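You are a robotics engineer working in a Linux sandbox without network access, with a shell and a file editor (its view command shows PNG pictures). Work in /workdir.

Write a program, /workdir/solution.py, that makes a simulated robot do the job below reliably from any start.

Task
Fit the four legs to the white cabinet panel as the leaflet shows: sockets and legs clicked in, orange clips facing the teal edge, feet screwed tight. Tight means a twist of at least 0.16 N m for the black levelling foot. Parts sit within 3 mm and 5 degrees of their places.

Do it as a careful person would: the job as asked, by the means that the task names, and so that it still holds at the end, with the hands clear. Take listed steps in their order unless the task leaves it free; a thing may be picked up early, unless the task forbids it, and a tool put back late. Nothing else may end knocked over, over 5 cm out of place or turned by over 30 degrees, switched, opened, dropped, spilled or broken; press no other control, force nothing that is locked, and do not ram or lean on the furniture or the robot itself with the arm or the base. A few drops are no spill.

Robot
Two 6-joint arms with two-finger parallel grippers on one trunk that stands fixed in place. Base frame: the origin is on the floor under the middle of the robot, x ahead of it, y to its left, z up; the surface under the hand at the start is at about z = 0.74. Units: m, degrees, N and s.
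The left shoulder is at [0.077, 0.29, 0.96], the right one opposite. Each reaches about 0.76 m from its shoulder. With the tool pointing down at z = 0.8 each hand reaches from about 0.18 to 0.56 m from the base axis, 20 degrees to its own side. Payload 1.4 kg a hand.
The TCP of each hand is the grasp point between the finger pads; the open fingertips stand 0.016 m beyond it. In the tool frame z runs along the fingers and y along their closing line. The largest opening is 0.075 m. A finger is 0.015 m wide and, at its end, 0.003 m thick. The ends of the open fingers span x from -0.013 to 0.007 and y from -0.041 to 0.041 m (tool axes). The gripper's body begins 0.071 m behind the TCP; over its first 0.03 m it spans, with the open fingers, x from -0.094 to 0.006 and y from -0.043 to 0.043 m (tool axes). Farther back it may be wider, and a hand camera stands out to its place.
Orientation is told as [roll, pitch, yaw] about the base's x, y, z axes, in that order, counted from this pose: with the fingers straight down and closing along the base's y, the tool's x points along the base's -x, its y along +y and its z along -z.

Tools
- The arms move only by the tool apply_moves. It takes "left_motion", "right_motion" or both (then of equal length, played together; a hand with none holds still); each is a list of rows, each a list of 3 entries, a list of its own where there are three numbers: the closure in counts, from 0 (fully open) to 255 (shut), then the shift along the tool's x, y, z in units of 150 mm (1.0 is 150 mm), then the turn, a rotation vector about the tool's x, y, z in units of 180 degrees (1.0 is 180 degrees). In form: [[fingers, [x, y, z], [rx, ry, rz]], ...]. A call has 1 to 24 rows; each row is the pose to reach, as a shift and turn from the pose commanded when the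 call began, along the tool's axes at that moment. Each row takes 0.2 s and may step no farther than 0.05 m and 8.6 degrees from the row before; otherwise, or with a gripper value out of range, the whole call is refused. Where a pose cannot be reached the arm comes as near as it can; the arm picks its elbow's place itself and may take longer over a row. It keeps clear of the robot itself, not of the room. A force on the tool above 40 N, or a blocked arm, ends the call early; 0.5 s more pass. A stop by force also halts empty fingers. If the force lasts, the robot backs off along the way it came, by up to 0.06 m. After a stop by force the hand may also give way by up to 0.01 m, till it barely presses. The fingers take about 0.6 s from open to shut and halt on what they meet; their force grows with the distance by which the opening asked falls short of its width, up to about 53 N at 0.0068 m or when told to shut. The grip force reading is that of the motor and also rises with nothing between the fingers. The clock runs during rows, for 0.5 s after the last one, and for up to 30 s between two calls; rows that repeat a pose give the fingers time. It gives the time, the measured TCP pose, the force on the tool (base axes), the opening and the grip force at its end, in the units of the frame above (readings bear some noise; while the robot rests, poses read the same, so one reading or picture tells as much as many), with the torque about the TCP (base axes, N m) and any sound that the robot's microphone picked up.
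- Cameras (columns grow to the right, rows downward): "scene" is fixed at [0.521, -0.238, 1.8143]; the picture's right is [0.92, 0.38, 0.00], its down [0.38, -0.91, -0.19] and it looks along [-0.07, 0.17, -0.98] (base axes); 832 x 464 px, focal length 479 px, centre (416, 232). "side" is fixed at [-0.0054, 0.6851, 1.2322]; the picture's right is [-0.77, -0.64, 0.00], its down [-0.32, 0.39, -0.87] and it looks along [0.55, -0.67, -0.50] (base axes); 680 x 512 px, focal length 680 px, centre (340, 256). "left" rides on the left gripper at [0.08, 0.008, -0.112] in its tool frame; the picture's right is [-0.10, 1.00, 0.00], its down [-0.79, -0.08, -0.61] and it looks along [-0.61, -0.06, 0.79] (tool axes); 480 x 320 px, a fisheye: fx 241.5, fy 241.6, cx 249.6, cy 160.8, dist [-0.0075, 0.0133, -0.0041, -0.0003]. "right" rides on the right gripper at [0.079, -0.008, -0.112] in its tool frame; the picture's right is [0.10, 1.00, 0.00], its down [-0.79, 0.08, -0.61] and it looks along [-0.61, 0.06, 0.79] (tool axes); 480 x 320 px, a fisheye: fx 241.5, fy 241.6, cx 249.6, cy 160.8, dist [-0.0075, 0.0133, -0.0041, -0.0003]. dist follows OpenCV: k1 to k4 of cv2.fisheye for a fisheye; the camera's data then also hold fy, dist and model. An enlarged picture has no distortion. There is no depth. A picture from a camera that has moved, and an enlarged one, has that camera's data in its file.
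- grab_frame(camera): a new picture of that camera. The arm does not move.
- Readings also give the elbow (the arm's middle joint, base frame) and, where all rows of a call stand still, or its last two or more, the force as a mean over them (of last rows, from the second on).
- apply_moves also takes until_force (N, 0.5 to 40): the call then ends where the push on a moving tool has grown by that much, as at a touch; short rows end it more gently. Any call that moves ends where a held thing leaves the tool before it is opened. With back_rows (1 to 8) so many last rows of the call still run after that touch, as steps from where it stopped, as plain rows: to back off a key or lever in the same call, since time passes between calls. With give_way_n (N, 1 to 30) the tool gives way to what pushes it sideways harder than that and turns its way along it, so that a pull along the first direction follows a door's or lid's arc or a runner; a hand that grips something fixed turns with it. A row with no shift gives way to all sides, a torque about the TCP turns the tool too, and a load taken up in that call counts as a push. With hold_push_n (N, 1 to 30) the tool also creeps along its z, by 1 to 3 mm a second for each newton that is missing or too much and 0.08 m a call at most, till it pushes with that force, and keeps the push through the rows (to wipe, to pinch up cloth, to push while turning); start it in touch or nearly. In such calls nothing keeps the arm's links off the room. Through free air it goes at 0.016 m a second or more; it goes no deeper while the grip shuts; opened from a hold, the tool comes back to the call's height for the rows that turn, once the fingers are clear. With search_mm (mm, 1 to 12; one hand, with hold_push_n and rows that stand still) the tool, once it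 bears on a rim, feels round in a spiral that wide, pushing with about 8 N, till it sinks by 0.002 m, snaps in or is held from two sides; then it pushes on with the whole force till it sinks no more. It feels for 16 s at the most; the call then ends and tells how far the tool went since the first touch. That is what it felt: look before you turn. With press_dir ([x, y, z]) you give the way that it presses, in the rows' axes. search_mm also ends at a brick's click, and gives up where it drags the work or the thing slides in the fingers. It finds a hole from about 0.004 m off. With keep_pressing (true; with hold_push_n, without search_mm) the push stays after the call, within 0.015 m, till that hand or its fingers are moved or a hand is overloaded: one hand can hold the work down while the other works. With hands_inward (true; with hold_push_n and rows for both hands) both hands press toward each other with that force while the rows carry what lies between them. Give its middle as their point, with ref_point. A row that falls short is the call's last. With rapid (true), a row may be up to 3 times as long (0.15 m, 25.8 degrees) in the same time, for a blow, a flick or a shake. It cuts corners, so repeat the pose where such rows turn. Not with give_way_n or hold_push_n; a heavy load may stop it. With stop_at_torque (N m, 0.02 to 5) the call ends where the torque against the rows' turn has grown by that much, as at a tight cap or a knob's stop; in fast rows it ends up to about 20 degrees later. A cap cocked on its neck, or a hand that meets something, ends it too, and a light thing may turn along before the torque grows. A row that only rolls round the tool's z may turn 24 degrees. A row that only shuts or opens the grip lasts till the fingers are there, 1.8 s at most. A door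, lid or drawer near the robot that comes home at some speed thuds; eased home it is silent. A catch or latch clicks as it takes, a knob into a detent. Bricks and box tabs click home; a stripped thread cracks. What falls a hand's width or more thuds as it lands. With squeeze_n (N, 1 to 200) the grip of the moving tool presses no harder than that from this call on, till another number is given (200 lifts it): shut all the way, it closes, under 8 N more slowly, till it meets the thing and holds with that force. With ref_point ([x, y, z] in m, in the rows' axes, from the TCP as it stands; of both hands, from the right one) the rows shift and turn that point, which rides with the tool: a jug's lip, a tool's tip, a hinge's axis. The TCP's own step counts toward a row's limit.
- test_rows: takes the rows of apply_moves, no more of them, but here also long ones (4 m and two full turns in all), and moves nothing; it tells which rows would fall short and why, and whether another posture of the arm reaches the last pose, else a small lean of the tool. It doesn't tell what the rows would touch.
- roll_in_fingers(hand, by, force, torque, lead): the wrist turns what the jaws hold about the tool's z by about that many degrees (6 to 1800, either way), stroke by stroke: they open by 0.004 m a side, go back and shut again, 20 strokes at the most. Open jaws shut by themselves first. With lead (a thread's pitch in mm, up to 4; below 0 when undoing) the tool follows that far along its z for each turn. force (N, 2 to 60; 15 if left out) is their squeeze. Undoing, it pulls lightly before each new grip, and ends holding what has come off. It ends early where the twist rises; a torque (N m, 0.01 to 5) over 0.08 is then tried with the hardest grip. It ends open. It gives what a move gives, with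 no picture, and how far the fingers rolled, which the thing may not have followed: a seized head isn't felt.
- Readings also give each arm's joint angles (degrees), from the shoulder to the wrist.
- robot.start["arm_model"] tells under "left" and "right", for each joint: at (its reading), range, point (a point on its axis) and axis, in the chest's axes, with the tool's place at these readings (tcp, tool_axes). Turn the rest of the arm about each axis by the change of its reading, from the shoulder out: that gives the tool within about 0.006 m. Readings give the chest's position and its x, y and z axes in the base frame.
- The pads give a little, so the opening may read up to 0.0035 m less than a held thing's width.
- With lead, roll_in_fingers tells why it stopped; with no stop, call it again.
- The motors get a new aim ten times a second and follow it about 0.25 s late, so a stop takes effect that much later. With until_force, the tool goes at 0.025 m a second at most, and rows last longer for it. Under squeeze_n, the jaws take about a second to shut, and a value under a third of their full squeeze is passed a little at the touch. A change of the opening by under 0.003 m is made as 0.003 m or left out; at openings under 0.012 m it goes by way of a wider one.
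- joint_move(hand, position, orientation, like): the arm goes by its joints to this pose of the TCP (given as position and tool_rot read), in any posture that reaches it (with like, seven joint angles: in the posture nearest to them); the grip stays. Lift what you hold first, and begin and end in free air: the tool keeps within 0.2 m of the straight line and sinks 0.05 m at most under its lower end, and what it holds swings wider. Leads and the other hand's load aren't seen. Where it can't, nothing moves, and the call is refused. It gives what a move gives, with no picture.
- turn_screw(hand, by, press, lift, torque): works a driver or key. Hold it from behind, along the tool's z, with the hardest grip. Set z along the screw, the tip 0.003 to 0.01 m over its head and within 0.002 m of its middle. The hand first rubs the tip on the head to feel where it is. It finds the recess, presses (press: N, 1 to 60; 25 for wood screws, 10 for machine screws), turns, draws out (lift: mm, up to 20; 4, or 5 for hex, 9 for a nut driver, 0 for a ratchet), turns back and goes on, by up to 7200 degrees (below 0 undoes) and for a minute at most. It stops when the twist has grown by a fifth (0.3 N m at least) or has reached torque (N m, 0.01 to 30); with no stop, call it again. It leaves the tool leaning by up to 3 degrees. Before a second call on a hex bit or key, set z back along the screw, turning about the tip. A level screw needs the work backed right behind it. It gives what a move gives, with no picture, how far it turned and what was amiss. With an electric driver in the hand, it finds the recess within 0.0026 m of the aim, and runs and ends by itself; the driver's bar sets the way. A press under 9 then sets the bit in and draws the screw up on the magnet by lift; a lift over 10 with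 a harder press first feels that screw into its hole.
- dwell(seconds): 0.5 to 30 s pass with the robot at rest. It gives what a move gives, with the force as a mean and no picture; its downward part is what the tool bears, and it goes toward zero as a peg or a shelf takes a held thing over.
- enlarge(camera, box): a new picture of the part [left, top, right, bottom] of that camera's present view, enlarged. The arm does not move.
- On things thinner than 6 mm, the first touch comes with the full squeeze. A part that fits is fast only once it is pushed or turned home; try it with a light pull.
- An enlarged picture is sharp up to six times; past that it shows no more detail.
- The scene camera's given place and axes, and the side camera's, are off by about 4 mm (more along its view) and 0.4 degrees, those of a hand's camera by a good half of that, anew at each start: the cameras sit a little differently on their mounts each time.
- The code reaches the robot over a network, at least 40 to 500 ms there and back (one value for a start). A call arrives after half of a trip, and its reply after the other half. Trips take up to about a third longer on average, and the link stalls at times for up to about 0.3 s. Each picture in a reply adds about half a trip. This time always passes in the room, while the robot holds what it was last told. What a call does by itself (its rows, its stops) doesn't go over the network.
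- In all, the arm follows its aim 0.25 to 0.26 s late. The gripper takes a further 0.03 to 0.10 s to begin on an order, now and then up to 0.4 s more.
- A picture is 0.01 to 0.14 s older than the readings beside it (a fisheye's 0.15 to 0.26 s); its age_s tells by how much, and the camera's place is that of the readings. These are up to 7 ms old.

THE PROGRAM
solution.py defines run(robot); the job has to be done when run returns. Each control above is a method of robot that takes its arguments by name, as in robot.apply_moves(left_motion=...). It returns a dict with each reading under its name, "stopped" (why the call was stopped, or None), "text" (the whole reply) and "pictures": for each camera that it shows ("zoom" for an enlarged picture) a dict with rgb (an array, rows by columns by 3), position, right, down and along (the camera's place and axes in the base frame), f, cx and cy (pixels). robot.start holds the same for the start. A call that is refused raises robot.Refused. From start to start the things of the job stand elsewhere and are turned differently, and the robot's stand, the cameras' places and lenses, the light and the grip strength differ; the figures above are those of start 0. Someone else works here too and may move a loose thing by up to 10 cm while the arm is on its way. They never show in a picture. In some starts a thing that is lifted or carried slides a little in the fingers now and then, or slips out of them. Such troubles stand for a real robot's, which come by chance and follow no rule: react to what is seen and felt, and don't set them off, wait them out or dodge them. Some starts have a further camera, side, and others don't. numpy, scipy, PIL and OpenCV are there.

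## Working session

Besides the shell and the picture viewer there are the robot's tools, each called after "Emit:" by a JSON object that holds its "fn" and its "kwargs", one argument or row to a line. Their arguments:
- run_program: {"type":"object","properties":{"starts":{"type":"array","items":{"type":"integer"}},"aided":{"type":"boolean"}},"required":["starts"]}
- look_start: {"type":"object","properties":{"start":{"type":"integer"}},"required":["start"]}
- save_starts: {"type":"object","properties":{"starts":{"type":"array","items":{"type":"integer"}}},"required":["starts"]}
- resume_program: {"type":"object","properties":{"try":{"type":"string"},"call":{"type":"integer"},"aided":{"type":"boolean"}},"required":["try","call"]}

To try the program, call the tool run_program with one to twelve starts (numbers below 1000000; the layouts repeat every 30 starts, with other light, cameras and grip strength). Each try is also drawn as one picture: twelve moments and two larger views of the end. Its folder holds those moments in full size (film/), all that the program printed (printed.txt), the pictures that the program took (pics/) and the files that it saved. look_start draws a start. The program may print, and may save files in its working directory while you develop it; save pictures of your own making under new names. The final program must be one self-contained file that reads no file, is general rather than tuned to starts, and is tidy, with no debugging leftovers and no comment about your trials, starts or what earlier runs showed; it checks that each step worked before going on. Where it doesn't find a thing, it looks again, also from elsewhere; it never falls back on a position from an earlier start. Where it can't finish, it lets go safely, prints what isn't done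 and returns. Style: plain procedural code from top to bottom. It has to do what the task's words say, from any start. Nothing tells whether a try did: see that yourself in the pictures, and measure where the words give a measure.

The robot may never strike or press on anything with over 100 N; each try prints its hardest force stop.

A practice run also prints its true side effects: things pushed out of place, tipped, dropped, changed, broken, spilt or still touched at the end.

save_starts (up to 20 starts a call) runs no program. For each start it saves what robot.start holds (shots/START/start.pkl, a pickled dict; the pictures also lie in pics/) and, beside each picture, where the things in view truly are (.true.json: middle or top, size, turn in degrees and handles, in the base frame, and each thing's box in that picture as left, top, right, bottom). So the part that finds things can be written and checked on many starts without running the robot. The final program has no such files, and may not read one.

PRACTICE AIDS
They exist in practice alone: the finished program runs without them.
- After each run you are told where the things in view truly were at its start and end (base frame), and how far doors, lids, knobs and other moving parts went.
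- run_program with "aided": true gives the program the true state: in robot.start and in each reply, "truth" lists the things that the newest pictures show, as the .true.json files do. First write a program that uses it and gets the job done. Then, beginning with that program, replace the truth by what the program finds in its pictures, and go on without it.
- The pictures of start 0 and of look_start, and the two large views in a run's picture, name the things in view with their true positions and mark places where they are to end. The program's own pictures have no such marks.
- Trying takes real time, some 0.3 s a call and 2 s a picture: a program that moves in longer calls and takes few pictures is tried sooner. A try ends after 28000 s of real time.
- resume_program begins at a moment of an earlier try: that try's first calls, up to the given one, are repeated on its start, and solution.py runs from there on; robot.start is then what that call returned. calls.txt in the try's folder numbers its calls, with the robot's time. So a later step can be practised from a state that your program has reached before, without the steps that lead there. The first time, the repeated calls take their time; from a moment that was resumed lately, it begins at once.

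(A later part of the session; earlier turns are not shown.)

```bash
cd /workdir && cat src/a_core.py
```

```text
"""Fit four legs to the cabinet panel: sockets, legs, clips, feet.

Poses are 4 x 4 matrices in the base frame; lengths are in m and angles in rad.
"""
import cv2
import numpy as np
from scipy.optimize import least_squares
from scipy.spatial.transform import Rotation

DEG = np.pi / 180
TABLE, TABLE_WIDTH = 0.74, 0.794
UP = np.array([0.0, 0.0, 1.0])
HANDS = ("left", "right")

# What the program knows at present; run() fills these in.
JOB = {}
ARM = {}


class Setback(Exception):
    """A step did not work out and has to be tried anew."""


# ---------------------------------------------------------------- poses

def shift(x=0.0, y=0.0, z=0.0):
    steps = np.stack(np.broadcast_arrays(x, y, z), -1)
    pose = np.tile(np.eye(4), steps.shape[:-1] + (1, 1))
    pose[..., :3, 3] = steps
    return pose


def spin(axis, angle):
    i, j = {"x": (1, 2), "y": (2, 0), "z": (0, 1)}[axis]
    pose = np.tile(np.eye(4), np.shape(angle) + (1, 1))
    pose[..., i, i] = pose[..., j, j] = np.cos(angle)
    pose[..., j, i] = np.sin(angle)
    pose[..., i, j] = -np.sin(angle)
    return pose


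def pose_of(vector):
    """The pose for a shift and a rotation vector."""
    pose = shift(*vector[:3])
    pose[:3, :3] = Rotation.from_rotvec(vector[3:]).as_matrix()
    return pose


def vector_of(pose):
    return np.concatenate([pose[..., :3, 3], Rotation.from_matrix(pose[..., :3, :3]).as_rotvec()], -1)


def inverse(pose):
    return np.linalg.inv(pose)


def carry(pose, points):
    """Points given in a frame, seen from outside it."""
    return np.asarray(points) @ np.swapaxes(pose[..., :3, :3], -1, -2) + (
        pose[..., None, :3, 3] if np.ndim(points) > 1 else pose[..., :3, 3])


def length(vectors):
    return np.linalg.norm(vectors, axis=-1)


def unit(vectors):
    return vectors / np.maximum(length(vectors), 1e-12)[..., None]


def wrap(angle):
    return (angle + np.pi) % (2 * np.pi) - np.pi


def heading(pose):
    return np.arctan2(pose[1, 0], pose[0, 0])


def tilt_of(pose):
    """In degrees."""
    return np.arccos(np.clip(pose[2, 2], -1, 1)) / DEG


def pointing(azimuth, tilt):
    """Fingers down, then swung toward the azimuth by tilt, which lowers the hand's camera."""
    return spin("z", azimuth) @ spin("y", np.pi - tilt)


# ---------------------------------------------------------------- the arms

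SHOULDER = {"left": np.array([0.06, 0.3, 0.96]), "right": np.array([0.06, -0.3, 0.96])}
SHOULDER_LINK, UPPER_ARM, FOREARM, WRIST_LINK, ELBOW_BEND = 0.02, 0.264, 0.2523, 0.074, 13.76 * DEG
TOOL = shift(0.044, 0, 0.1663)
JOINT_AXES = (2, 1, 1, 1, 0, 2)
JOINT_LOW = np.array([-140, -84, 24, -85, -85, -115]) * DEG
JOINT_HIGH = np.array([140, 114, 171, 85, 85, 115]) * DEG
MIDDLE_POSTURE = np.array([0, 23, 93, 41, 0, 0]) * DEG
LINK_MASS = np.array([1.47, 0.98, 0.47, 0.4, 0.7])
STIFFNESS = np.array([80.0, 80.0, 80.0, 10.0, 10.0, 10.0])
SAG = np.array([0.03, 0.03, 0.1, 0.28, 0.25, 0.2]) * DEG
FRICTION = np.array([0.12, 0.38, 0.3, 0.28, 0.2, 0.17]) * DEG
# Spread of an arm's errors: joint zeros, sag, place of the shoulder, place of the camera.
ERROR_SPREAD = np.concatenate([
    np.array([1, 1, 1, 4, 2, 4]) * DEG, np.array([0.001, 0.02, 0.04, 0.08, 0.08, 0.001]) * DEG,
    [0.015, 0.01, 0.01, 0.5 * DEG, DEG, 0.01 * DEG], [0.002, 0.002, 0.004], [0.25 * DEG] * 3])
FULL_GAP = 0.075


def links(hand, q):
    """The frames of the six joints and of the tool."""
    q = np.moveaxis(q, -1, 0)
    steps = [shift(*SHOULDER[hand]) @ spin("z", q[0]), shift(SHOULDER_LINK) @ spin("y", q[1]),
             shift(z=UPPER_ARM) @ spin("y", q[2] - ELBOW_BEND), shift(z=FOREARM) @ spin("y", q[3] + ELBOW_BEND),
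             shift(z=WRIST_LINK) @ spin("x", q[4]), spin("z", q[5]), TOOL]
    frames = [steps[0]]
    for step in steps[1:]:
        frames.append(frames[-1] @ step)
    return np.stack(frames, -3)


def joints(hand, tool):
    """Joint angles for tool poses; out of reach, the elbow comes out straight and so beyond its range."""
    x, y, z = np.moveaxis((tool @ inverse(TOOL))[..., :3, 3] - SHOULDER[hand], -1, 0)
    pan = np.arctan2(y, x)
    turned = spin("z", -pan) @ tool
    pitch = np.arctan2(turned[..., 0, 2], turned[..., 2, 2]) % (2 * np.pi)
    wrist = spin("y", -pitch) @ turned
    out, up = np.hypot(x, y) - SHOULDER_LINK - WRIST_LINK * np.sin(pitch), z - WRIST_LINK * np.cos(pitch)
    elbow = np.arccos(np.clip((out**2 + up**2 - UPPER_ARM**2 - FOREARM**2) / (2 * UPPER_ARM * FOREARM), -1, 1))
    lift = np.arctan2(out, up) - np.arctan2(FOREARM * np.sin(elbow), UPPER_ARM + FOREARM * np.cos(elbow))
    return np.stack([pan, lift, elbow + ELBOW_BEND, pitch - lift - elbow - ELBOW_BEND,
                     np.arctan2(-wrist[..., 1, 2], wrist[..., 2, 2]),
                     np.arctan2(-wrist[..., 0, 1], wrist[..., 0, 0])], -1)


def slack(q):
    """How far the joints are from the ends of their ranges."""
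    return np.minimum(q - JOINT_LOW, JOINT_HIGH - q).min(-1)


def torques(frames, point, force):
    """Joint torques from a force at a point."""
    axes = np.stack([frames[..., j, :3, axis] for j, axis in enumerate(JOINT_AXES)], -2)
    return (axes * np.cross(point[..., None, :] - frames[..., :6, :3, 3], force)).sum(-1)


def sag(hand, q, errors):
    frames = links(hand, q)
    at, tool = frames[..., :3, 3], frames[..., 5, :, :]
    middles = [(at[..., k, :] + at[..., k + 1, :]) / 2 for k in (1, 2, 3)]
    middles += [carry(tool, (0, 0, 0.02)), carry(tool, (0.012, 0, 0.08))]
    load = sum(torques(frames, middle, -9.81 * mass * UP) * (np.arange(6) <= k + 1)
               for k, (middle, mass) in enumerate(zip(middles, LINK_MASS)))
    return load * (SAG + errors[6:12])


def mount(hand, errors):
    return shift(*SHOULDER[hand]) @ pose_of(errors[12:18]) @ shift(*-SHOULDER[hand])


def arm_length(bend):
    return np.sqrt(UPPER_ARM**2 + FOREARM**2 + 2 * UPPER_ARM * FOREARM * np.cos(bend))


def shortfall(hand, q, errors):
    """How far the arm falls short, as x, y, z.

    The joints make up for the shift that their zeros cause in a middle posture, but less so as the elbow straightens.
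    """
    read, true = links(hand, MIDDLE_POSTURE + np.outer((0, 1), errors[:6]))[:, 6, :3, 3]
    bend = np.maximum(q[..., 2], JOINT_LOW[2]) - ELBOW_BEND
    outward = (spin("z", q[..., 0]) @ spin("y", q[..., 1] + bend / 2))[..., :3, 2]
    wanted, lever = outward @ (read - true), UPPER_ARM * FOREARM * np.sin(bend) / arm_length(bend)
    gained = arm_length(bend - wanted * lever / (lever**2 + 0.012**2)) - arm_length(bend)
    return np.moveaxis(outward, -1, 0) * (wanted - gained)


def true_links(hand, q, errors=None):
    """Where the arm truly is when its motors read q."""
    errors = ARM[hand]["errors"] if errors is None else errors
    base = shift(*-shortfall(hand, q, errors)) @ mount(hand, errors)
    return base[..., None, :, :] @ links(hand, q + errors[:6] + sag(hand, q, errors))


def motor_angles(hand, tool, force=None, point=(0, 0, 0)):
    """What to tell the motors so that the tool truly gets there and presses with that force at that point of it.

    For a pose out of reach, all angles lie far beyond their ranges.
    """
    errors, short = ARM[hand]["errors"], np.zeros(3)
    for _ in range(7):
        q = joints(hand, inverse(mount(hand, errors)) @ shift(*short) @ tool)
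        short = shortfall(hand, q - errors[:6], errors)
    aim = q - errors[:6] - sag(hand, q, errors)
    if force is not None:
        frames = links(hand, q)
        aim += torques(frames, carry(frames[..., 6, :, :], point), force) * (1 / STIFFNESS + SAG)
    return np.where(q[..., 2:3] > ELBOW_BEND + 1e-6, aim, -np.pi)


# ---------------------------------------------------------------- talking to the robot

def ask(control, **arguments):
    """Call the robot and keep its latest readings and what it heard."""
    reply = getattr(JOB["robot"], control)(**arguments)
    if "left_position" in reply:
        JOB["readings"] = reply
    JOB["snaps"] += "snap" in str(reply.get("heard", ""))
    return reply


def reading(hand, name):
    return np.array(JOB["readings"][f"{hand}_{name}"])


def read_pose(hand):
    pose = shift(*reading(hand, "position"))
    pose[:3, :3] = Rotation.from_euler("xyz", reading(hand, "tool_rot"), degrees=True).as_matrix()
    return pose @ pointing(0, 0)


def read_angles(hand):
    return joints(hand, read_pose(hand))


def tool_pose(hand):
    return true_links(hand, read_angles(hand))[6]


def small_steps(hand, waypoints, pace):
    """Joint angles, one set a row, along straight lines in joint space through the waypoints."""
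    rows, last = [], ARM[hand]["aim"]
    for q in waypoints:
        poses = links(hand, np.linspace(last, q, 13))[:, 6]
        moves = vector_of(inverse(poses[:-1]) @ poses[1:])
        count = max(12 * length(moves[:, :3]).max() / 0.047, 12 * length(moves[:, 3:]).max() / (8.2 * DEG),
                    np.abs(q - last)[:3].max() / (6.5 * DEG))
        rows += list(np.linspace(last, q, max(int(np.ceil(count / pace)), 1) + 1)[1:])
        last = q
    return rows


def drive(hand, waypoints, pace=1.0, rest=0, **options):
    """Move through the waypoints (motor angles). Returns why the arm stopped early, or None."""
    arm = ARM[hand]
    if slack(np.array(waypoints)).min() < -30 * DEG:
        raise Setback(f"the {hand} arm does not reach there")
    todo = small_steps(hand, np.clip(waypoints, JOINT_LOW, JOINT_HIGH), pace)
    todo += todo[-1:] * rest
    while todo:
        moves = vector_of(inverse(links(hand, arm["aim"])[6]) @ links(hand, np.array(todo[:24]))[:, 6])
        count = int(np.argmax(np.append(length(moves[:, 3:]) > 170 * DEG, True)))
        rows = [[arm["fingers"], (move[:3] / 0.15).tolist(), (move[3:] / np.pi).tolist()] for move in moves[:count]]
        reply = ask("apply_moves", **{hand + "_motion": rows}, **options)
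        trouble = reply["stopped"] or next((key for key in reply if "out of reach" in key), None)
        if trouble:
            # The aim that rows count from is now unknown, so set it anew.
            joint_move(hand, np.clip(read_angles(hand), JOINT_LOW + DEG / 4, JOINT_HIGH - DEG / 4))
            return trouble
        arm["aim"], todo = todo[count - 1], todo[count:]
    return None


def move(hand, waypoints, pace=1.0, rest=0):
    trouble = drive(hand, waypoints, pace, rest)
    if trouble:
        raise Setback(f"the {hand} arm stopped: {trouble}")


def set_fingers(hand, gap):
    """Open to that gap, or with 0 shut with the full force."""
    counts = int(round(255 * (1 - gap / FULL_GAP)))
    if counts != ARM[hand]["fingers"]:
        ARM[hand]["fingers"] = counts
        drive(hand, [ARM[hand]["aim"]], rest=3)


def gap_of(hand):
    return float(reading(hand, "finger_gap"))


def joint_move(hand, q):
    pose = links(hand, q)[6]
    angles = Rotation.from_matrix((pose @ pointing(0, 0))[:3, :3]).as_euler("xyz", degrees=True)
    reply = ask("joint_move", hand=hand, position=pose[:3, 3].tolist(), orientation=angles.tolist())
    ARM[hand]["aim"] = read_angles(hand) if reply["stopped"] else q


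# ---------------------------------------------------------------- pictures

def camera_pose(picture):
    pose = shift(*picture["position"])
    pose[:3, :3] = np.array([picture["right"], picture["down"], picture["along"]]).T
    return pose


def view_of(picture, pose):
    return {"rgb": np.asarray(picture["rgb"], np.float32), "pose": pose, "f": picture["f"],
            "centre": np.array([picture["cx"], picture["cy"]]), "hidden": []}


def project(view, points):
    seen = carry(inverse(view["pose"]), points)
    return seen[..., :2] / np.maximum(seen[..., 2:], 1e-3) * view["f"] + view["centre"]


def sample(image, pixels):
    """Image values at pixel positions of shape (rows, columns, 2)."""
    pixels = (pixels - 0.5).astype(np.float32)
    return cv2.remap(image, pixels[..., 0], pixels[..., 1], cv2.INTER_LINEAR, borderMode=cv2.BORDER_REPLICATE)


def within(view, pixels, margin=2):
    return ((pixels > margin) & (pixels < np.array(view["rgb"].shape[1::-1]) - margin)).all(-1)


def scene_view(box=None):
    if box is None:
        picture = ask("grab_frame", camera="scene")["pictures"]["scene"]
    else:
        picture = ask("enlarge", camera="scene", box=[int(round(edge)) for edge in box])["pictures"]["zoom"]
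    return view_of(picture, shift(z=JOB["scene_lift"]) @ camera_pose(picture))


def fisheye_pixels(hand, tool, points):
    lens = ARM[hand]["lens"]
    seen = carry(inverse(tool @ ARM[hand]["camera"]), points)
    return unit(seen[..., :2]) * np.arctan2(length(seen[..., :2]), seen[..., 2])[..., None] * lens[0] + lens[1:]


def hand_view(hand, points, margin=8):
    """An enlarged picture from the hand's camera that takes in these points."""
    arm = ARM[hand]
    pixels = fisheye_pixels(hand, tool_pose(hand), points)
    low = np.clip(pixels.min(0) - margin, (70, 0), (350, 240))
    high = np.clip(pixels.max(0) + margin, low + 80, (430, 320))
    picture = ask("enlarge", camera=hand, box=[int(edge) for edge in (*low, *high)])["pictures"]["zoom"]
    tool, on_camera = tool_pose(hand), inverse(read_pose(hand) @ arm["camera"]) @ camera_pose(picture)
    on_camera[:3, 3] = 0
    view = view_of(picture, tool @ arm["camera"] @ pose_of(arm["errors"][18:]) @ on_camera)
    view["on_camera"] = on_camera
    for side in (-1, 1):
        finger = [(x, side * (gap_of(hand) / 2 + y), z) for x, z, thick in FINGER for y in (-0.002, thick + 0.002)]
        view["hidden"].append(project(view, carry(tool, finger)))
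    view["hidden"] += [project(view, carry(tool, box_corners(box))) for box in GRIPPER_BOXES]
    return view
```

```bash
cd /workdir && cp -r src src_079 && cp solution.py solution_079.py && grep -n -i -E "start [0-9]|trial|earlier run|layout|debug|TODO|open\(|pickle|import " solution.py; python -m pyflakes solution.py 2>&1 | head; cat src/e_job.py
```

```text
5:import cv2
6:import numpy as np
7:from scipy.optimize import least_squares
8:from scipy.spatial.transform import Rotation
248:    todo = small_steps(hand, np.clip(waypoints, JOINT_LOW, JOINT_HIGH), pace)
249:    todo += todo[-1:] * rest
250:    while todo:
251:        moves = vector_of(inverse(links(hand, arm["aim"])[6]) @ links(hand, np.array(todo[:24]))[:, 6])
260:        arm["aim"], todo = todo[count - 1], todo[count:]
646:    trials = []
652:            trials.append((*rough_match(view, kind, pose, reach), tilt))
653:    trials.sort(key=lambda trial: -trial[1])
654:    ranked = [trial[2] for trial in trials]
659:    for rank, (pose, _, tilt) in enumerate(trials):
682:            trial = best_fit(other, kind, point, reach, guesses, tilts)
683:            agrees = length(outline(trial).mean(0) - outline(part).mean(0)) < 0.004
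684:            if trial["merit"] > max(part["merit"] + 10, 30) and trial["share"] > (0.7 if agrees else 0.88):
685:                part = trial
1020:    def is_open(first, second):
1026:    if is_open(start, goal):
1038:        if all(is_open(way[k], way[k + 1]) for k in (0, 2, 1)):
1493:    chance, trials = JOB["chance"], 12000
1495:    places = centre + chance.uniform((-0.2, -0.35, 0.17), (0.08, 0.35, 0.27), (trials, 3))
1496:    tools = shift(*places.T) @ pointing(chance.uniform(-np.pi, np.pi, trials), chance.uniform(-35, 55, trials) * DEG)
1587:    def likelihood(trial):
1588:        slid = length(middle(kind, trial["pose"]) - middle(kind, part["pose"]))
1589:        evidence = trial["merit"] / 40 if kind == "leg" else trial["share"]
1590:        return evidence - apart(part["pose"], trial["pose"])[1] / (60 * DEG) - slid / 0.2
1598:        swung = max(fits(wide, swings), key=lambda trial: trial["merit"])
1641:               key=lambda trial: trial["merit"])
2200:    todo = fitting_order()
2201:    while todo and persist(fit_part, *todo[0]):
2202:        todo.pop(0)
2203:    undone = [f"the {kind} at hole {hole}" for kind, hole in todo]
2204:    if not todo and not persist(check_clips):
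python3.13: No module named pyflakes


# ---------------------------------------------------------------- moving about

PARK = {"left": np.array([80, -10, 105, 80, 0, 0]) * DEG, "right": np.array([-80, -10, 105, 80, 0, 0]) * DEG}


def apart(first, second):
    """The distance and the angle between two poses."""
    change = vector_of((inverse(first) @ second).reshape(-1, 4, 4)).reshape(np.shape(second)[:-2] + (6,))
    return length(change[..., :3]), length(change[..., 3:])


def follow_route(hand, goal, gap, margin):
    arm = ARM[hand]
    arm["haven"] = None
    if not arm["held"] and gap < gap_of(hand):
        set_fingers(hand, gap)
    for share in (1, 0.6, 0.3):
        way = route(hand, read_angles(hand), goal, gap_of(hand), arm["held"], margin * share)
        if way:
            move(hand, way, share * (0.7 if arm["held"] else 1), rest=2)
            return
    raise Setback(f"no clear way for the {hand} arm")


def park(hand):
    if np.abs(read_angles(hand) - PARK[hand]).max() > 0.1:
        follow_route(hand, PARK[hand], FULL_GAP, 0.04)
        joint_move(hand, PARK[hand])


def come_to_rest(hand):
    for _ in range(5):
        before = read_pose(hand)
        ask("dwell", seconds=0.5)
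        if apart(before, read_pose(hand))[0] < 0.001:
            return


def travel(hand, tool, gap=0.0, margin=0.025):
    """Go round all that is in the way to this pose, with the other arm parked; an empty hand opens to the gap."""
    park(HANDS[hand == "left"])
    follow_route(hand, motor_angles(hand, tool), gap, margin)
    ARM[hand]["haven"] = tool
    come_to_rest(hand)
    if ARM[hand]["held"]:
        check_grip(hand)
    else:
        set_fingers(hand, gap)


def straight(start, goal):
    """Poses along a straight line, without its start."""
    change = vector_of(inverse(start) @ goal)
    count = int(max(length(change[:3]) / 0.012, length(change[3:]) / (4 * DEG))) + 1
    return np.array([start @ pose_of(change * share) for share in np.arange(1, count + 1) / count])


def eased(start, waypoints):
    """The same way in joint space, in small steps that begin and end gently, so that the soft arm does not swing."""
    points = np.vstack([start, waypoints])
    along = np.append(0, np.cumsum(np.abs(np.diff(points, axis=0)).max(1) + 1e-9))
    count = max(int(along[-1] / (1.8 * DEG)) + 1, len(waypoints), 4)
    stops = along[-1] * (1 - np.cos(np.linspace(0, np.pi, count + 1)[1:])) / 2
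    return np.stack([np.interp(stops, along, angles) for angles in points.T], 1)


def nudge(hand, tool):
    """Go straight to a pose near by, aiming past it by the joints' friction. Returns how far off the tool ends."""
    q, wanted = read_angles(hand), motor_angles(hand, straight(tool_pose(hand), tool))
    if slack(wanted).min() < -2 * DEG:
        raise Setback(f"the {hand} arm does not reach there")
    lag = np.clip(ARM[hand]["aim"] - q, -1.2 * DEG, 1.2 * DEG)
    lead = np.clip(lag + 3 * (wanted - q), np.minimum(lag, -FRICTION), np.maximum(lag, FRICTION))
    move(hand, eased(ARM[hand]["aim"], wanted + lead), rest=1)
    return tool_pose(hand)[:3, 3] - tool[:3, 3]


def steer(hand, tool, tolerance=0.01):
    """Go straight to a pose near by, and correct till the tool is that near, or in the end almost."""
    for allowance in (0, 0, 0, 0.001, 0.002, 0.003, 0.005, 0.006):
        if length(nudge(hand, tool)) < tolerance + allowance:
            return
    raise Setback(f"the {hand} hand is held up")


def comes_free(hand, tool):
    """Draw the held part step by step to this pose of the tool. If it is caught, set it back and return False."""
    start = tool_pose(hand)
    for goal in straight(start, tool):
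        if all(length(nudge(hand, goal)) > 0.009 for _ in range(3)):
            nudge(hand, start)
            relax(hand)
            return False
    return True


def pushing(hand, tool, forces, point=(0, 0, 0)):
    """Motor angles that keep the tool in this pose while the downward push of that point runs through these values."""
    steps = np.concatenate([np.linspace(low, high, int(abs(high - low) / 3) + 2)[1:]
                            for low, high in zip(forces, forces[1:])])
    return np.array([motor_angles(hand, tool, -force * UP, point) for force in steps])


def relax(hand):
    """Take the push off the tool where it is."""
    drive(hand, [read_angles(hand)], pace=0.7, rest=1)


def check_grip(hand):
    if gap_of(hand) < 0.01:
        held, ARM[hand]["held"] = ARM[hand]["held"], None
        raise Setback(f"the {held['kind']} is not in the fingers")


def sits_well(hand, like):
    """Whether the fingers are as far apart as on a well gripped part of that kind."""
    return -0.005 < gap_of(hand) - WIDTH[like] < 0.002


def let_go(hand):
    like, ARM[hand]["held"] = ARM[hand]["held"]["like"], None
    set_fingers(hand, min(max(OPENING[like], gap_of(hand) + 0.008), FULL_GAP))


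# ---------------------------------------------------------------- looking

MARKS = np.concatenate([top_corners("panel"), HOLES])


def screens():
    """The things behind which loose parts cannot be made out."""
    return JOB["fitted"] + [thing for thing in JOB["fixtures"] if thing["kind"] in ("leaflet", "beam")]


def survey():
    """Look at the whole table from above, with both arms parked."""
    for hand in HANDS:
        park(hand)
    whole = scene_view()
    find_panel(whole)
    JOB["fixtures"] = find_fixtures(whole)
    view = sharp_scene(whole)
    hide(view, JOB["fitted"])
    panel = fit(view, "panel", JOB["panel"]["pose"], (0.005, 0.005, 0.01, 0.003, 0.003, 0.05),
                (0.003, 0.002, 0.001, 0.001))["pose"]
    if not JOB["scene_lift"]:
        JOB["scene_lift"] = PANEL_TOP - panel[2, 3]
        view["pose"] = shift(z=JOB["scene_lift"]) @ view["pose"]
    move_panel(panel)
    JOB["fixtures"] += find_trunk(view)
    JOB["scene_eye"] = view["pose"][:3, 3]
    hidden = [part for part in JOB["loose"] if part.get("hidden")]
    JOB["loose"] = hidden + parts_in(view, screens() + hidden)


def viewpoints(hand, points, count):
    """Tool poses, as unlike each other as can be, from which the hand's camera takes in these points."""
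    chance, trials = JOB["chance"], 12000
    centre = np.maximum(points.mean(0), (0.27, -1, 0))
    places = centre + chance.uniform((-0.2, -0.35, 0.17), (0.08, 0.35, 0.27), (trials, 3))
    tools = shift(*places.T) @ pointing(chance.uniform(-np.pi, np.pi, trials), chance.uniform(-35, 55, trials) * DEG)
    pixels = fisheye_pixels(hand, tools, points)
    tools = tools[((pixels > (85, 20)) & (pixels < (415, 230))).all((1, 2)) & (places[:, 0] > 0.27)]
    tools = tools[slack(motor_angles(hand, tools)) > 8 * DEG]
    q = motor_angles(hand, tools)
    room = clearances(hand, q, hand_balls(0), obstacles())[0]
    free = clearances(hand, q, hand_balls(0), [])[0]
    roomy = (room >= np.minimum(free, 0.05)).all(1) & (free.min(1) > 0.02)
    tools, q = tools[roomy], q[roomy]
    if not len(q):
        return []
    chosen = [np.argmin(length(q - np.median(q, 0)))]
    while len(chosen) < count:
        chosen.append(np.argmax(length(q[:, None] - q[chosen]).min(1)))
    return tools[chosen]


def solve_errors(hand, sights):
    """Find the arm's errors that best explain how the panel was seen. Returns each sight's miss, in rad."""
    q, on_camera, seen = map(np.array, zip(*sights))

    def misses(shares):
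        errors = shares * ERROR_SPREAD
        cameras = true_links(hand, q, errors)[:, 6] @ ARM[hand]["camera"] @ pose_of(errors[18:]) @ on_camera
        return np.append((unit(carry(inverse(cameras) @ JOB["panel"]["pose"], MARKS)) - seen) / 0.002, shares)

    result = least_squares(misses, ARM[hand]["errors"] / ERROR_SPREAD, loss="soft_l1", f_scale=2)
    ARM[hand]["errors"] = result.x * ERROR_SPREAD
    return 0.002 * np.sqrt((result.fun[:-len(ERROR_SPREAD)].reshape(len(q), -1) ** 2).mean(1))


def calibrate(hand):
    """Look at the panel from many sides, to learn how the arm differs from its readings."""
    sights, misses = [], []
    ARM[hand]["errors"] = np.zeros(len(ERROR_SPREAD))
    corners = carry(JOB["panel"]["pose"], top_corners("panel"))
    for tool in viewpoints(hand, corners, 10):
        travel(hand, tool, margin=0.05)
        view, pose = hand_view(hand, corners, 25), JOB["panel"]["pose"]
        hide(view, [])
        if len(sights) < 3:
            pose = rough_match(view, "panel", pose, 0.07)[0]
        panel = fit(view, "panel", pose, (0.02, 0.02, 0.02, 0.08, 0.08, 0.08),
                    (0.03, 0.03, 0.02, 0.015, 0.01, 0.006, 0.004, 0.002, 0.001, 0.001))
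        if panel["share"] > 0.7:
            rays = unit(carry(inverse(view["pose"]) @ panel["pose"], MARKS))
            sights.append((read_angles(hand), view["on_camera"], rays))
            misses = solve_errors(hand, sights)
    sights = [sight for sight, miss in zip(sights, misses) if miss < 0.004]
    if len(sights) < 8 or solve_errors(hand, sights).max() > 0.004:
        raise Setback(f"the {hand} hand's pictures of the panel do not agree")
    ARM[hand]["known"] = True


def look_at(hand, part):
    """Find a loose part anew with the hand's camera. On the panel, its glossy sides mirror the white and show less."""
    kind, centre = part["kind"], middle(part["kind"], part["pose"])
    view = hand_view(hand, outline(part), 30)
    hide(view, [other for other in JOB["loose"] + JOB["fitted"] if other is not part])
    seen = match(view, kind, centre, 0.014, [part["pose"]])
    faint = support(centre)[1] == "panel" and seen["share"] > 0.4 and seen["outline"] > 100
    if not is_seen(seen) and not faint and (seen["share"] < 0.7 or seen["outline"] < 25):
        JOB["misses"].append(centre)
        part["hidden"] = False
        raise Setback(f"the {kind} is not where it was")
    part["pose"] = seen["pose"]


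def held_part(hand):
    held = ARM[hand]["held"]
    return {"kind": held["kind"], "pose": tool_pose(hand) @ held["grip"]}


def view_in_hand(hand, points):
    view = hand_view(hand, points, 25)
    view["plain"] = False
    hide(view, [])
    return view


def look_in_hand(hand):
    """See how the part sits in the fingers, where it can slide and swing but not move sideways."""
    part, tool = held_part(hand), tool_pose(hand)
    kind, grip = part["kind"], ARM[hand]["held"]["grip"]
    spread = np.array([0.004, 0.001, 0.004, 0.02, 0.04, 0.1 if kind == "clip" else 0.02])
    slides = shift([0, -0.007, 0.007, 0, 0], 0, [0, 0, 0, -0.007, 0.007])[:, None]

    def fits(view, guesses):
        return [fit(view, kind, guess, spread, (0.004, 0.003, 0.002, 0.002, 0.001, 0.001), tool[:3, :3])
                for guess in guesses.reshape(-1, 4, 4)]

    def likelihood(trial):
        slid = length(middle(kind, trial["pose"]) - middle(kind, part["pose"]))
        evidence = trial["merit"] / 40 if kind == "leg" else trial["share"]
        return evidence - apart(part["pose"], trial["pose"])[1] / (60 * DEG) - slid / 0.2

    view = view_in_hand(hand, outline(part))
    seen = max(fits(view, tool @ slides @ spin("y", np.arange(-24, 25, 6) * DEG) @ grip), key=likelihood)
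    if kind == "leg" and seen["share"] < 0.95:
        # A leg that slips swings down and may hang from its very end.
        swings = tool @ slides[:, None] @ spin("y", np.arange(0, 360, 10) * DEG) @ shift(z=[[-0.09], [-0.105]])
        wide = view_in_hand(hand, swings[0, 0, :, :3, 3])
        swung = max(fits(wide, swings), key=lambda trial: trial["merit"])
        if swung["share"] > 0.8 and swung["merit"] > max(seen["merit"], fits(wide, seen["pose"])[0]["merit"]) + 12:
            view, seen = wide, swung
    if seen["share"] > 0.55 and seen["outline"] > 25:
        pose, spread = seen["pose"], spread * (1, 1, 1, 1, 2.5, 1)
        if kind == "foot" and apart(part["pose"], pose)[1] < 7 * DEG:
            # The wide rim hides the rest of a foot, so that a slight swing cannot be told from none.
            pose, spread[3:] = turned_like(kind, pose, part["pose"]), 0.003
        seen = fit(view, kind, pose, spread, (0.002, 0.001, 0.001), tool[:3, :3])
        ARM[hand]["held"]["grip"] = inverse(tool) @ seen["pose"]


def stack_at(hole):
    return [part for part in JOB["fitted"] if part["hole"] == hole]


def look_at_panel(hand, hole):
    """A picture of a hole and what stands in it, and how far the panel is off as this arm sees it from here.

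    Where the hand hides the edges round the hole, a wider picture is taken.
    """
    panel = JOB["panel"]["pose"]
    for radius in (0.09, 0.22):
        marks = np.vstack([circle(radius, 0, 8), 0.13 * UP * bool(stack_at(hole))])
        view = hand_view(hand, carry(panel, HOLES[hole] + marks))
        view["plain"] = False
        if ARM[hand]["held"]:
            view["hidden"].append(project(view, outline(held_part(hand))))
        hide(view, JOB["loose"] + JOB["fitted"])
        seen = fit(view, "panel", panel, (0.005, 0.005, 0.002, 0.015, 0.015, 0.03),
< truncated lines 331-570 >
...""From about this pose, push down with that force. Returns how far below the pose the tool gets."""
    lag = ARM[hand]["aim"] - motor_angles(hand, tool)
    drive(hand, lag + pushing(hand, tool, (0, force)), 0.6, rest=2)
    return tool[2, 3] - tool_pose(hand)[2, 3]


def enters(hand, tool):
    """Set the held part on the rim, where the tool has this pose, and push lightly. Returns whether it gives way."""
    steer(hand, shift(z=0.005) @ tool, 0.003)
    for _ in range(4):
        miss = nudge(hand, shift(z=-0.001) @ tool)
        if length(miss[:2]) < 0.001 and miss[2] < 0.001 or miss[2] < -0.003:
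            break
    if lean_on(hand, tool, 8 if ARM[hand]["held"]["kind"] == "socket" else 5) > 0.0035:
        return True
    relax(hand)
    return False


def sinks(hand, tool, snaps):
    """Bring a part that has entered down toward its seat, where the tool has this pose. Returns whether it goes."""
    kind = ARM[hand]["held"]["kind"]
    if kind == "socket":
        press(hand, tool, snaps)
        return True
    offset = tool_pose(hand)[:3, 3] - tool[:3, 3]
    tool, goal = shift(*offset[:2] / 2) @ tool, 0.003 if kind == "leg" else 0.0
    for level in np.linspace(offset[2], goal, int(max(offset[2], 0) / 0.02) + 2)[1:]:
        if nudge(hand, shift(z=level) @ tool)[2] > 0.004 and lean_on(hand, shift(z=level) @ tool, 4) < -0.005:
            relax(hand)
            return False
    return True


def stays_in(hand, tool, rim, snaps):
    """Whether a part that would not go has slipped in as the push eased off, or is caught on its way."""
    pose = tool_pose(hand)
    depth, rest = rim[2, 3] - pose[2, 3], pose[2, 3] - tool[2, 3]
    if JOB["snaps"] > snaps:
        return True
    return depth > 0.005 and (rest < 0.006 or not comes_free(hand, shift(z=depth) @ pose))


def press(hand, tool, snaps, fingertip=None):
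    """Press down ever harder, easing off each time, till there is one more snap than this.

    A fingertip on a leg is free to drift and tilt the leg, so each push is aimed against that.
    """
    rest, against = 0, np.zeros(2)
    for force in (14, 18, 22, 26, 30, 35):
        if JOB["snaps"] > snaps:
            return
        aim = shift(*against, tool_pose(hand)[2, 3] - tool[2, 3] - 0.002) @ tool
        stopped = drive(hand, pushing(hand, aim, (rest, force, force, force, 6), fingertip or (0, 0, 0)), 0.8)
        rest = 0 if stopped else 6
        if fingertip:
            against = np.clip(against + 0.8 * (tool - tool_pose(hand))[:2, 3], -0.015, 0.015)


def reach_for(part, tools, costs, gap, ways=((0.008, 0), (0.05, 0))):
    """Bring the better hand near a fitted part, for the best of these poses. Returns the hand and that pose."""
    tools = part["pose"] @ tools
    rated = np.array([rate(hand, tools, gap, obstacles(), ways, costs(hand, tools)) for hand in HANDS])
    cost, (side, *index) = best_of(rated)
    if np.isinf(cost):
        raise Setback(f"the {part['kind']} cannot be reached")
    hand, tool = HANDS[side], tools[tuple(index)]
    travel(hand, raised(tool, *ways[-1]), gap)
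    return hand, tool


def click_socket(socket):
    """Take hold of a socket that stands in its hole and press it home."""
    (tools, costs), snaps = grips("socket"), JOB["snaps"]
    hand, tool = reach_for(socket, tools, lambda hand, tools: costs + strain(hand, tools, 26), OPENING["socket"])
    tool = look_at_hole(hand, socket["hole"])[1] @ tool
    steer(hand, shift(z=0.012) @ tool, 0.002)
    nudge(hand, shift(z=-0.002) @ tool)
    set_fingers(hand, 0)
    press(hand, tool, snaps)
    relax(hand)
    socket["fast"] = JOB["snaps"] > snaps
    set_fingers(hand, OPENING["socket"])
    steer(hand, shift(z=0.04) @ tool, 0.01)
    if not socket["fast"]:
        raise Setback("the socket does not click in")


def click_leg(leg):
    """Set a leg upright in its socket and press it home with the shut fingertips."""
    snaps, tilts = JOB["snaps"], np.arange(-35, 76, 5) * DEG
    if leg["presses"] == 3:
        pull_out(leg)
        return
    tools = shift(z=HEIGHT["leg"]) @ pointing(np.arange(0, 360, 10)[:, None] * DEG, tilts)
    tools = tools @ shift(-np.clip(0.05 * tilts, -0.008, 0.007), 0, -0.016)
    hand, tool = reach_for(leg, tools, lambda hand, tools: strain(hand, tools, 26) - tools[..., 2, 2] ** 2, 0)
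    fingertip = tuple(carry(inverse(tool) @ leg["pose"], HEIGHT["leg"] * UP))
    upright, leaning = (change @ tool for change in look_at_hole(hand, leg["hole"]))
    steer(hand, shift(z=0.012) @ leaning, 0.002)
    nudge(hand, shift(z=-0.002) @ leaning)
    press(hand, upright, snaps, fingertip)
    relax(hand)
    leg.update(fast=JOB["snaps"] > snaps, presses=leg["presses"] + 1)
    steer(hand, shift(z=0.04) @ upright, 0.01)
    if not leg["fast"]:
        raise Setback("the leg does not click in")


def pull_out(leg):
    """Lift a leg out of its socket, to put it in anew. One that holds against the pull is fast after all."""
    tools, costs = grips("leg")
    hand, tool = reach_for(leg, tools, lambda hand, tools: costs, OPENING["leg"], ((0, 0), (0.03, 0), (0.06, 0)))
    grip = inverse(tool) @ leg["pose"]
    tool = look_at_hole(hand, leg["hole"])[1] @ tool
    steer(hand, shift(z=0.035) @ tool, 0.0015)
    steer(hand, tool, 0.002)
    set_fingers(hand, 0)
    ARM[hand]["held"] = {"kind": "leg", "like": "leg", "grip": grip, "from": leg["pose"]}
    check_grip(hand)
    if comes_free(hand, shift(z=0.06) @ tool):
        JOB["fitted"] = [other for other in JOB["fitted"] if other is not leg]
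        raise Setback("the leg was taken out again")
    leg["fast"] = True
    let_go(hand)
    steer(hand, shift(z=0.06) @ tool)


def best_strokes(foot):
    """The hand and the run of poses round the foot, clockwise from above, that turn it best."""
    tools, costs = grips("foot", True)
    tools, best = seat("foot", foot["hole"]) @ tools[::-1], (np.inf,)
    for hand in HANDS:
        rated = rate(hand, tools, OPENING["foot"], obstacles(), ((0, 0), (-0.012, 0), (0.035, 0)), costs)
        for count in range(4, 23):
            runs = np.max([np.roll(rated, -step, 0) for step in range(count)], 0) + 40 / (count - 1)
            cost, (first, style) = best_of(runs)
            if cost < best[0]:
                best = cost, hand, np.roll(tools, -first, 0)[:count, style]
    if np.isinf(best[0]):
        raise Setback("the foot cannot be turned")
    return best[1:]


def travel_down(angle):
    """How far a foot goes down its thread, which is three turns long, when it is turned by that much."""
    return PITCH * np.minimum(angle / (2 * np.pi), 3)


def screw_tight(foot):
    """Turn the foot down stroke by stroke, slowly toward the end, till two strokes in turn meet a firm twist."""
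    hand, tools = best_strokes(foot)
    travel(hand, shift(z=0.035) @ tools[0], OPENING["foot"])
    change = look_at_hole(hand, foot["hole"])[1]
    tools, axis, firm = change @ tools, change @ foot["pose"], 0
    first = travel_down(foot["turned"])
    while firm < 2:
        if foot["turned"] > 5 * 360 * DEG:
            raise Setback("the foot does not come tight")
        left = 2.7 * 360 * DEG - foot["turned"]
        step = 7.5 * DEG if left > 30 * DEG and not firm else 2 * DEG
        span = min((len(tools) - 1) * 7.5 * DEG, 22 * step, left if step > 2 * DEG else np.inf)
        angles = np.linspace(0, span, int(np.ceil(span / step - 1e-6)) + 1)
        sinking = shift(z=first - travel_down(foot["turned"] + angles))
        stroke = sinking @ axis @ spin("z", -angles) @ inverse(axis) @ tools[0]
        steer(hand, stroke[0], 0.0015)
        set_fingers(hand, 0)
        if abs(gap_of(hand) - WIDTH["foot"]) > 0.004:
            set_fingers(hand, OPENING["foot"])
            raise Setback("the fingers missed the foot")
        start, aims = tool_pose(hand), motor_angles(hand, stroke, -3 * UP)
        move(hand, aims[:1])
        stopped = drive(hand, aims[1:], rest=1, stop_at_torque=0.22)
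        turned = -vector_of(tool_pose(hand) @ inverse(start))[5]
        foot["turned"] += turned
        firm = firm + 1 if stopped and (not firm or turned < 10 * DEG) else 1 if stopped else 0
        relax(hand)
        set_fingers(hand, OPENING["foot"])
        move(hand, motor_angles(hand, stroke[:int(turned / angles[1]) + 1][::-1][::int(7.5 * DEG / step)]))
    foot.update(fast=True, pose=shift(z=-travel_down(np.inf)) @ foot["pose"])
    steer(hand, shift(z=0.035) @ tools[0], 0.01)


def turn_clip(clip):
    """Push a fitted clip round on its leg toward the teal edge, with the shut fingers on one end of its plate."""
    side = np.sign(askew(clip))
    turn = -side * min(abs(askew(clip)), (35 - 3 * JOB["setbacks"]) * DEG)
    (touches, costs), ways = clip_touches(side), ((0, 0), (0, 0.02), (0, 0.045), (0, 0.07))
    clear, turned = spin("z", side * 13 * DEG), dict(clip, pose=clip["pose"] @ spin("z", turn))

    def turning_costs(hand, _):
        pushing_costs = rate(hand, turned["pose"] @ touches, 0, obstacles(clip), costs=costs)
        return rate(hand, turned["pose"] @ clear @ touches, 0, obstacles(clip) + [turned], ways, pushing_costs)

    hand, tool = reach_for(clip, clear @ touches, turning_costs, 0, ways)
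    touch, change = inverse(clip["pose"] @ clear) @ tool, look_at_panel(hand, clip["hole"])[1]
    steer(hand, change @ tool @ shift(z=-0.02), 0.002)
    steer(hand, change @ tool, 0.0015)
    for angle in np.linspace(0, turn, int(abs(turn) / (12 * DEG)) + 2):
        steer(hand, change @ clip["pose"] @ spin("z", angle + side * DEG) @ touch, 0.0015)
    clip["pose"] = turned["pose"]
    tool = change @ clip["pose"] @ clear @ touch
    steer(hand, tool, 0.003)
    steer(hand, tool @ shift(z=-0.045))


def askew(clip):
    return heading(inverse(JOB["panel"]["pose"]) @ clip["pose"])


def face_edge(clip):
    """See that a fitted clip faces the teal edge, and turn it where it does not."""
    for attempt in range(7):
        hand = look_over(carry(clip["pose"], box_corners(BOXES["clip"][1])))
        if hand and look_at_clip(hand, clip):
            if abs(askew(clip)) < min(2.2 + 0.2 * (attempt + JOB["setbacks"]), 3.8) * DEG:
                clip["fast"] = True
                return
            turn_clip(clip)
    raise Setback("the clip is not seen to face the teal edge")


def fit_part(kind, hole):
    """Get a part of this kind to the hole and make it fast, going on from wherever that stands."""
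    for turn in range(8):
        for part in stack_at(hole):
            if part["kind"] == kind:
                if not part["fast"]:
                    {"socket": click_socket, "leg": click_leg, "clip": face_edge, "foot": screw_tight}[kind](part)
                return
        loose, fitted = count_of(kind, "loose"), count_of(kind, "fitted")
        time_to_look = turn == 0 and JOB["setbacks"] % 3 == (2 if fitted else 0)
        if not loose or time_to_look and loose + fitted < NEEDED[kind]:
            search(kind)
        plan = choose(kind, hole)
        if not plan:
            for part in JOB["loose"]:
                part["hidden"] = part.get("hidden") and part["kind"] != kind
            raise Setback(f"no {kind} can be reached")
        hand = plan["hand"]
        if "stroke" in plan:
            drag(hand, plan["part"], plan["tool"], plan["stroke"], plan["near"], plan["fingertip"])
            survey()
        elif pick(hand, plan["part"], plan["tools"], plan["costs"]):
            if "spot" in plan:
                put_down(hand, [plan["spot"]["pose"]])
            else:
                insert(hand, hole)
    raise Setback(f"no good grip on a {kind} was found")


def withdraw(hand):
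    """Take the hand straight back to where it last stood free. A part that is caught stays behind."""
    arm = ARM[hand]
    haven, arm["haven"] = arm["haven"], None
    if gap_of(hand) < 0.01:
        arm["held"] = None
    if haven is not None and apart(tool_pose(hand), haven)[0] > 0.015:
        relax(hand)
        if arm["fingers"] == 255 and gap_of(hand) > 0.01 and not arm["held"]:
            set_fingers(hand, min(gap_of(hand) + 0.015, FULL_GAP))
        if arm["held"] and not comes_free(hand, haven):
            let_go(hand)
        nudge(hand, haven)


def start_afresh():
    """Draw the hands back, put down what they hold and look at the table anew."""
    for hand in HANDS:
        withdraw(hand)
        held = ARM[hand]["held"]
        if held:
            held["tries"] = held.get("tries", 0) + 1
            (put_down if held["tries"] < 4 else set_loose)(hand)
    survey()


def persist(step, *arguments):
    """Try a step till it works, each try from a fresh look at the table. Returns whether it did."""
    for JOB["setbacks"] in range(9):
        try:
            start_afresh()
            step(*arguments)
            return True
        except (Setback, JOB["robot"].Refused) as trouble:
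            print(f"Setback: {trouble}.")
    return False


def begin(robot):
    """Note where the cameras sit on the hands, and park both arms."""
    JOB.update(robot=robot, readings=robot.start, chance=np.random.default_rng(0), snaps=0, scene_lift=0.0,
               panel={"kind": "panel", "pose": np.eye(4)}, fixtures=[], loose=[], fitted=[], misses=[])
    for hand in HANDS:
        picture = robot.start["pictures"][hand]
        ARM[hand] = {"errors": np.zeros(len(ERROR_SPREAD)), "fingers": 0, "held": None, "haven": None, "known": False,
                     "camera": inverse(read_pose(hand)) @ camera_pose(picture),
                     "lens": np.array([picture["f"], picture["cx"], picture["cy"]])}
    for hand in HANDS:
        joint_move(hand, PARK[hand])


def fitting_order():
    """The leaflet's steps, each from the farthest hole to the nearest; holes 2 and 3 lie by the teal edge."""
    places = carry(JOB["panel"]["pose"], HOLES)
    holes = np.argsort(-np.min([length(places - SHOULDER[hand]) for hand in HANDS], 0))
    return [(kind, int(hole)) for kind in NEEDED for hole in holes if kind != "clip" or hole > 1]


def calibrate_arms():
    for hand in HANDS:
        if not ARM[hand]["known"]:
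            calibrate(hand)


def check_clips():
    """See that the clips have kept their way while the feet were screwed on."""
    for part in JOB["fitted"]:
        if part["kind"] == "clip":
            face_edge(part)


def leave():
    """See that the hands have let go of everything."""
    if any(ARM[hand]["held"] for hand in HANDS):
        raise Setback("a hand is not empty")


def run(robot):
    begin(robot)
    if not persist(calibrate_arms):
        print("Nothing is done: the work could not be seen well enough.")
        return
    todo = fitting_order()
    while todo and persist(fit_part, *todo[0]):
        todo.pop(0)
    undone = [f"the {kind} at hole {hole}" for kind, hole in todo]
    if not todo and not persist(check_clips):
        undone.append("the way that the clips face")
    persist(leave)
    print("Not done: " + ", ".join(undone) if undone else "All done.")
```

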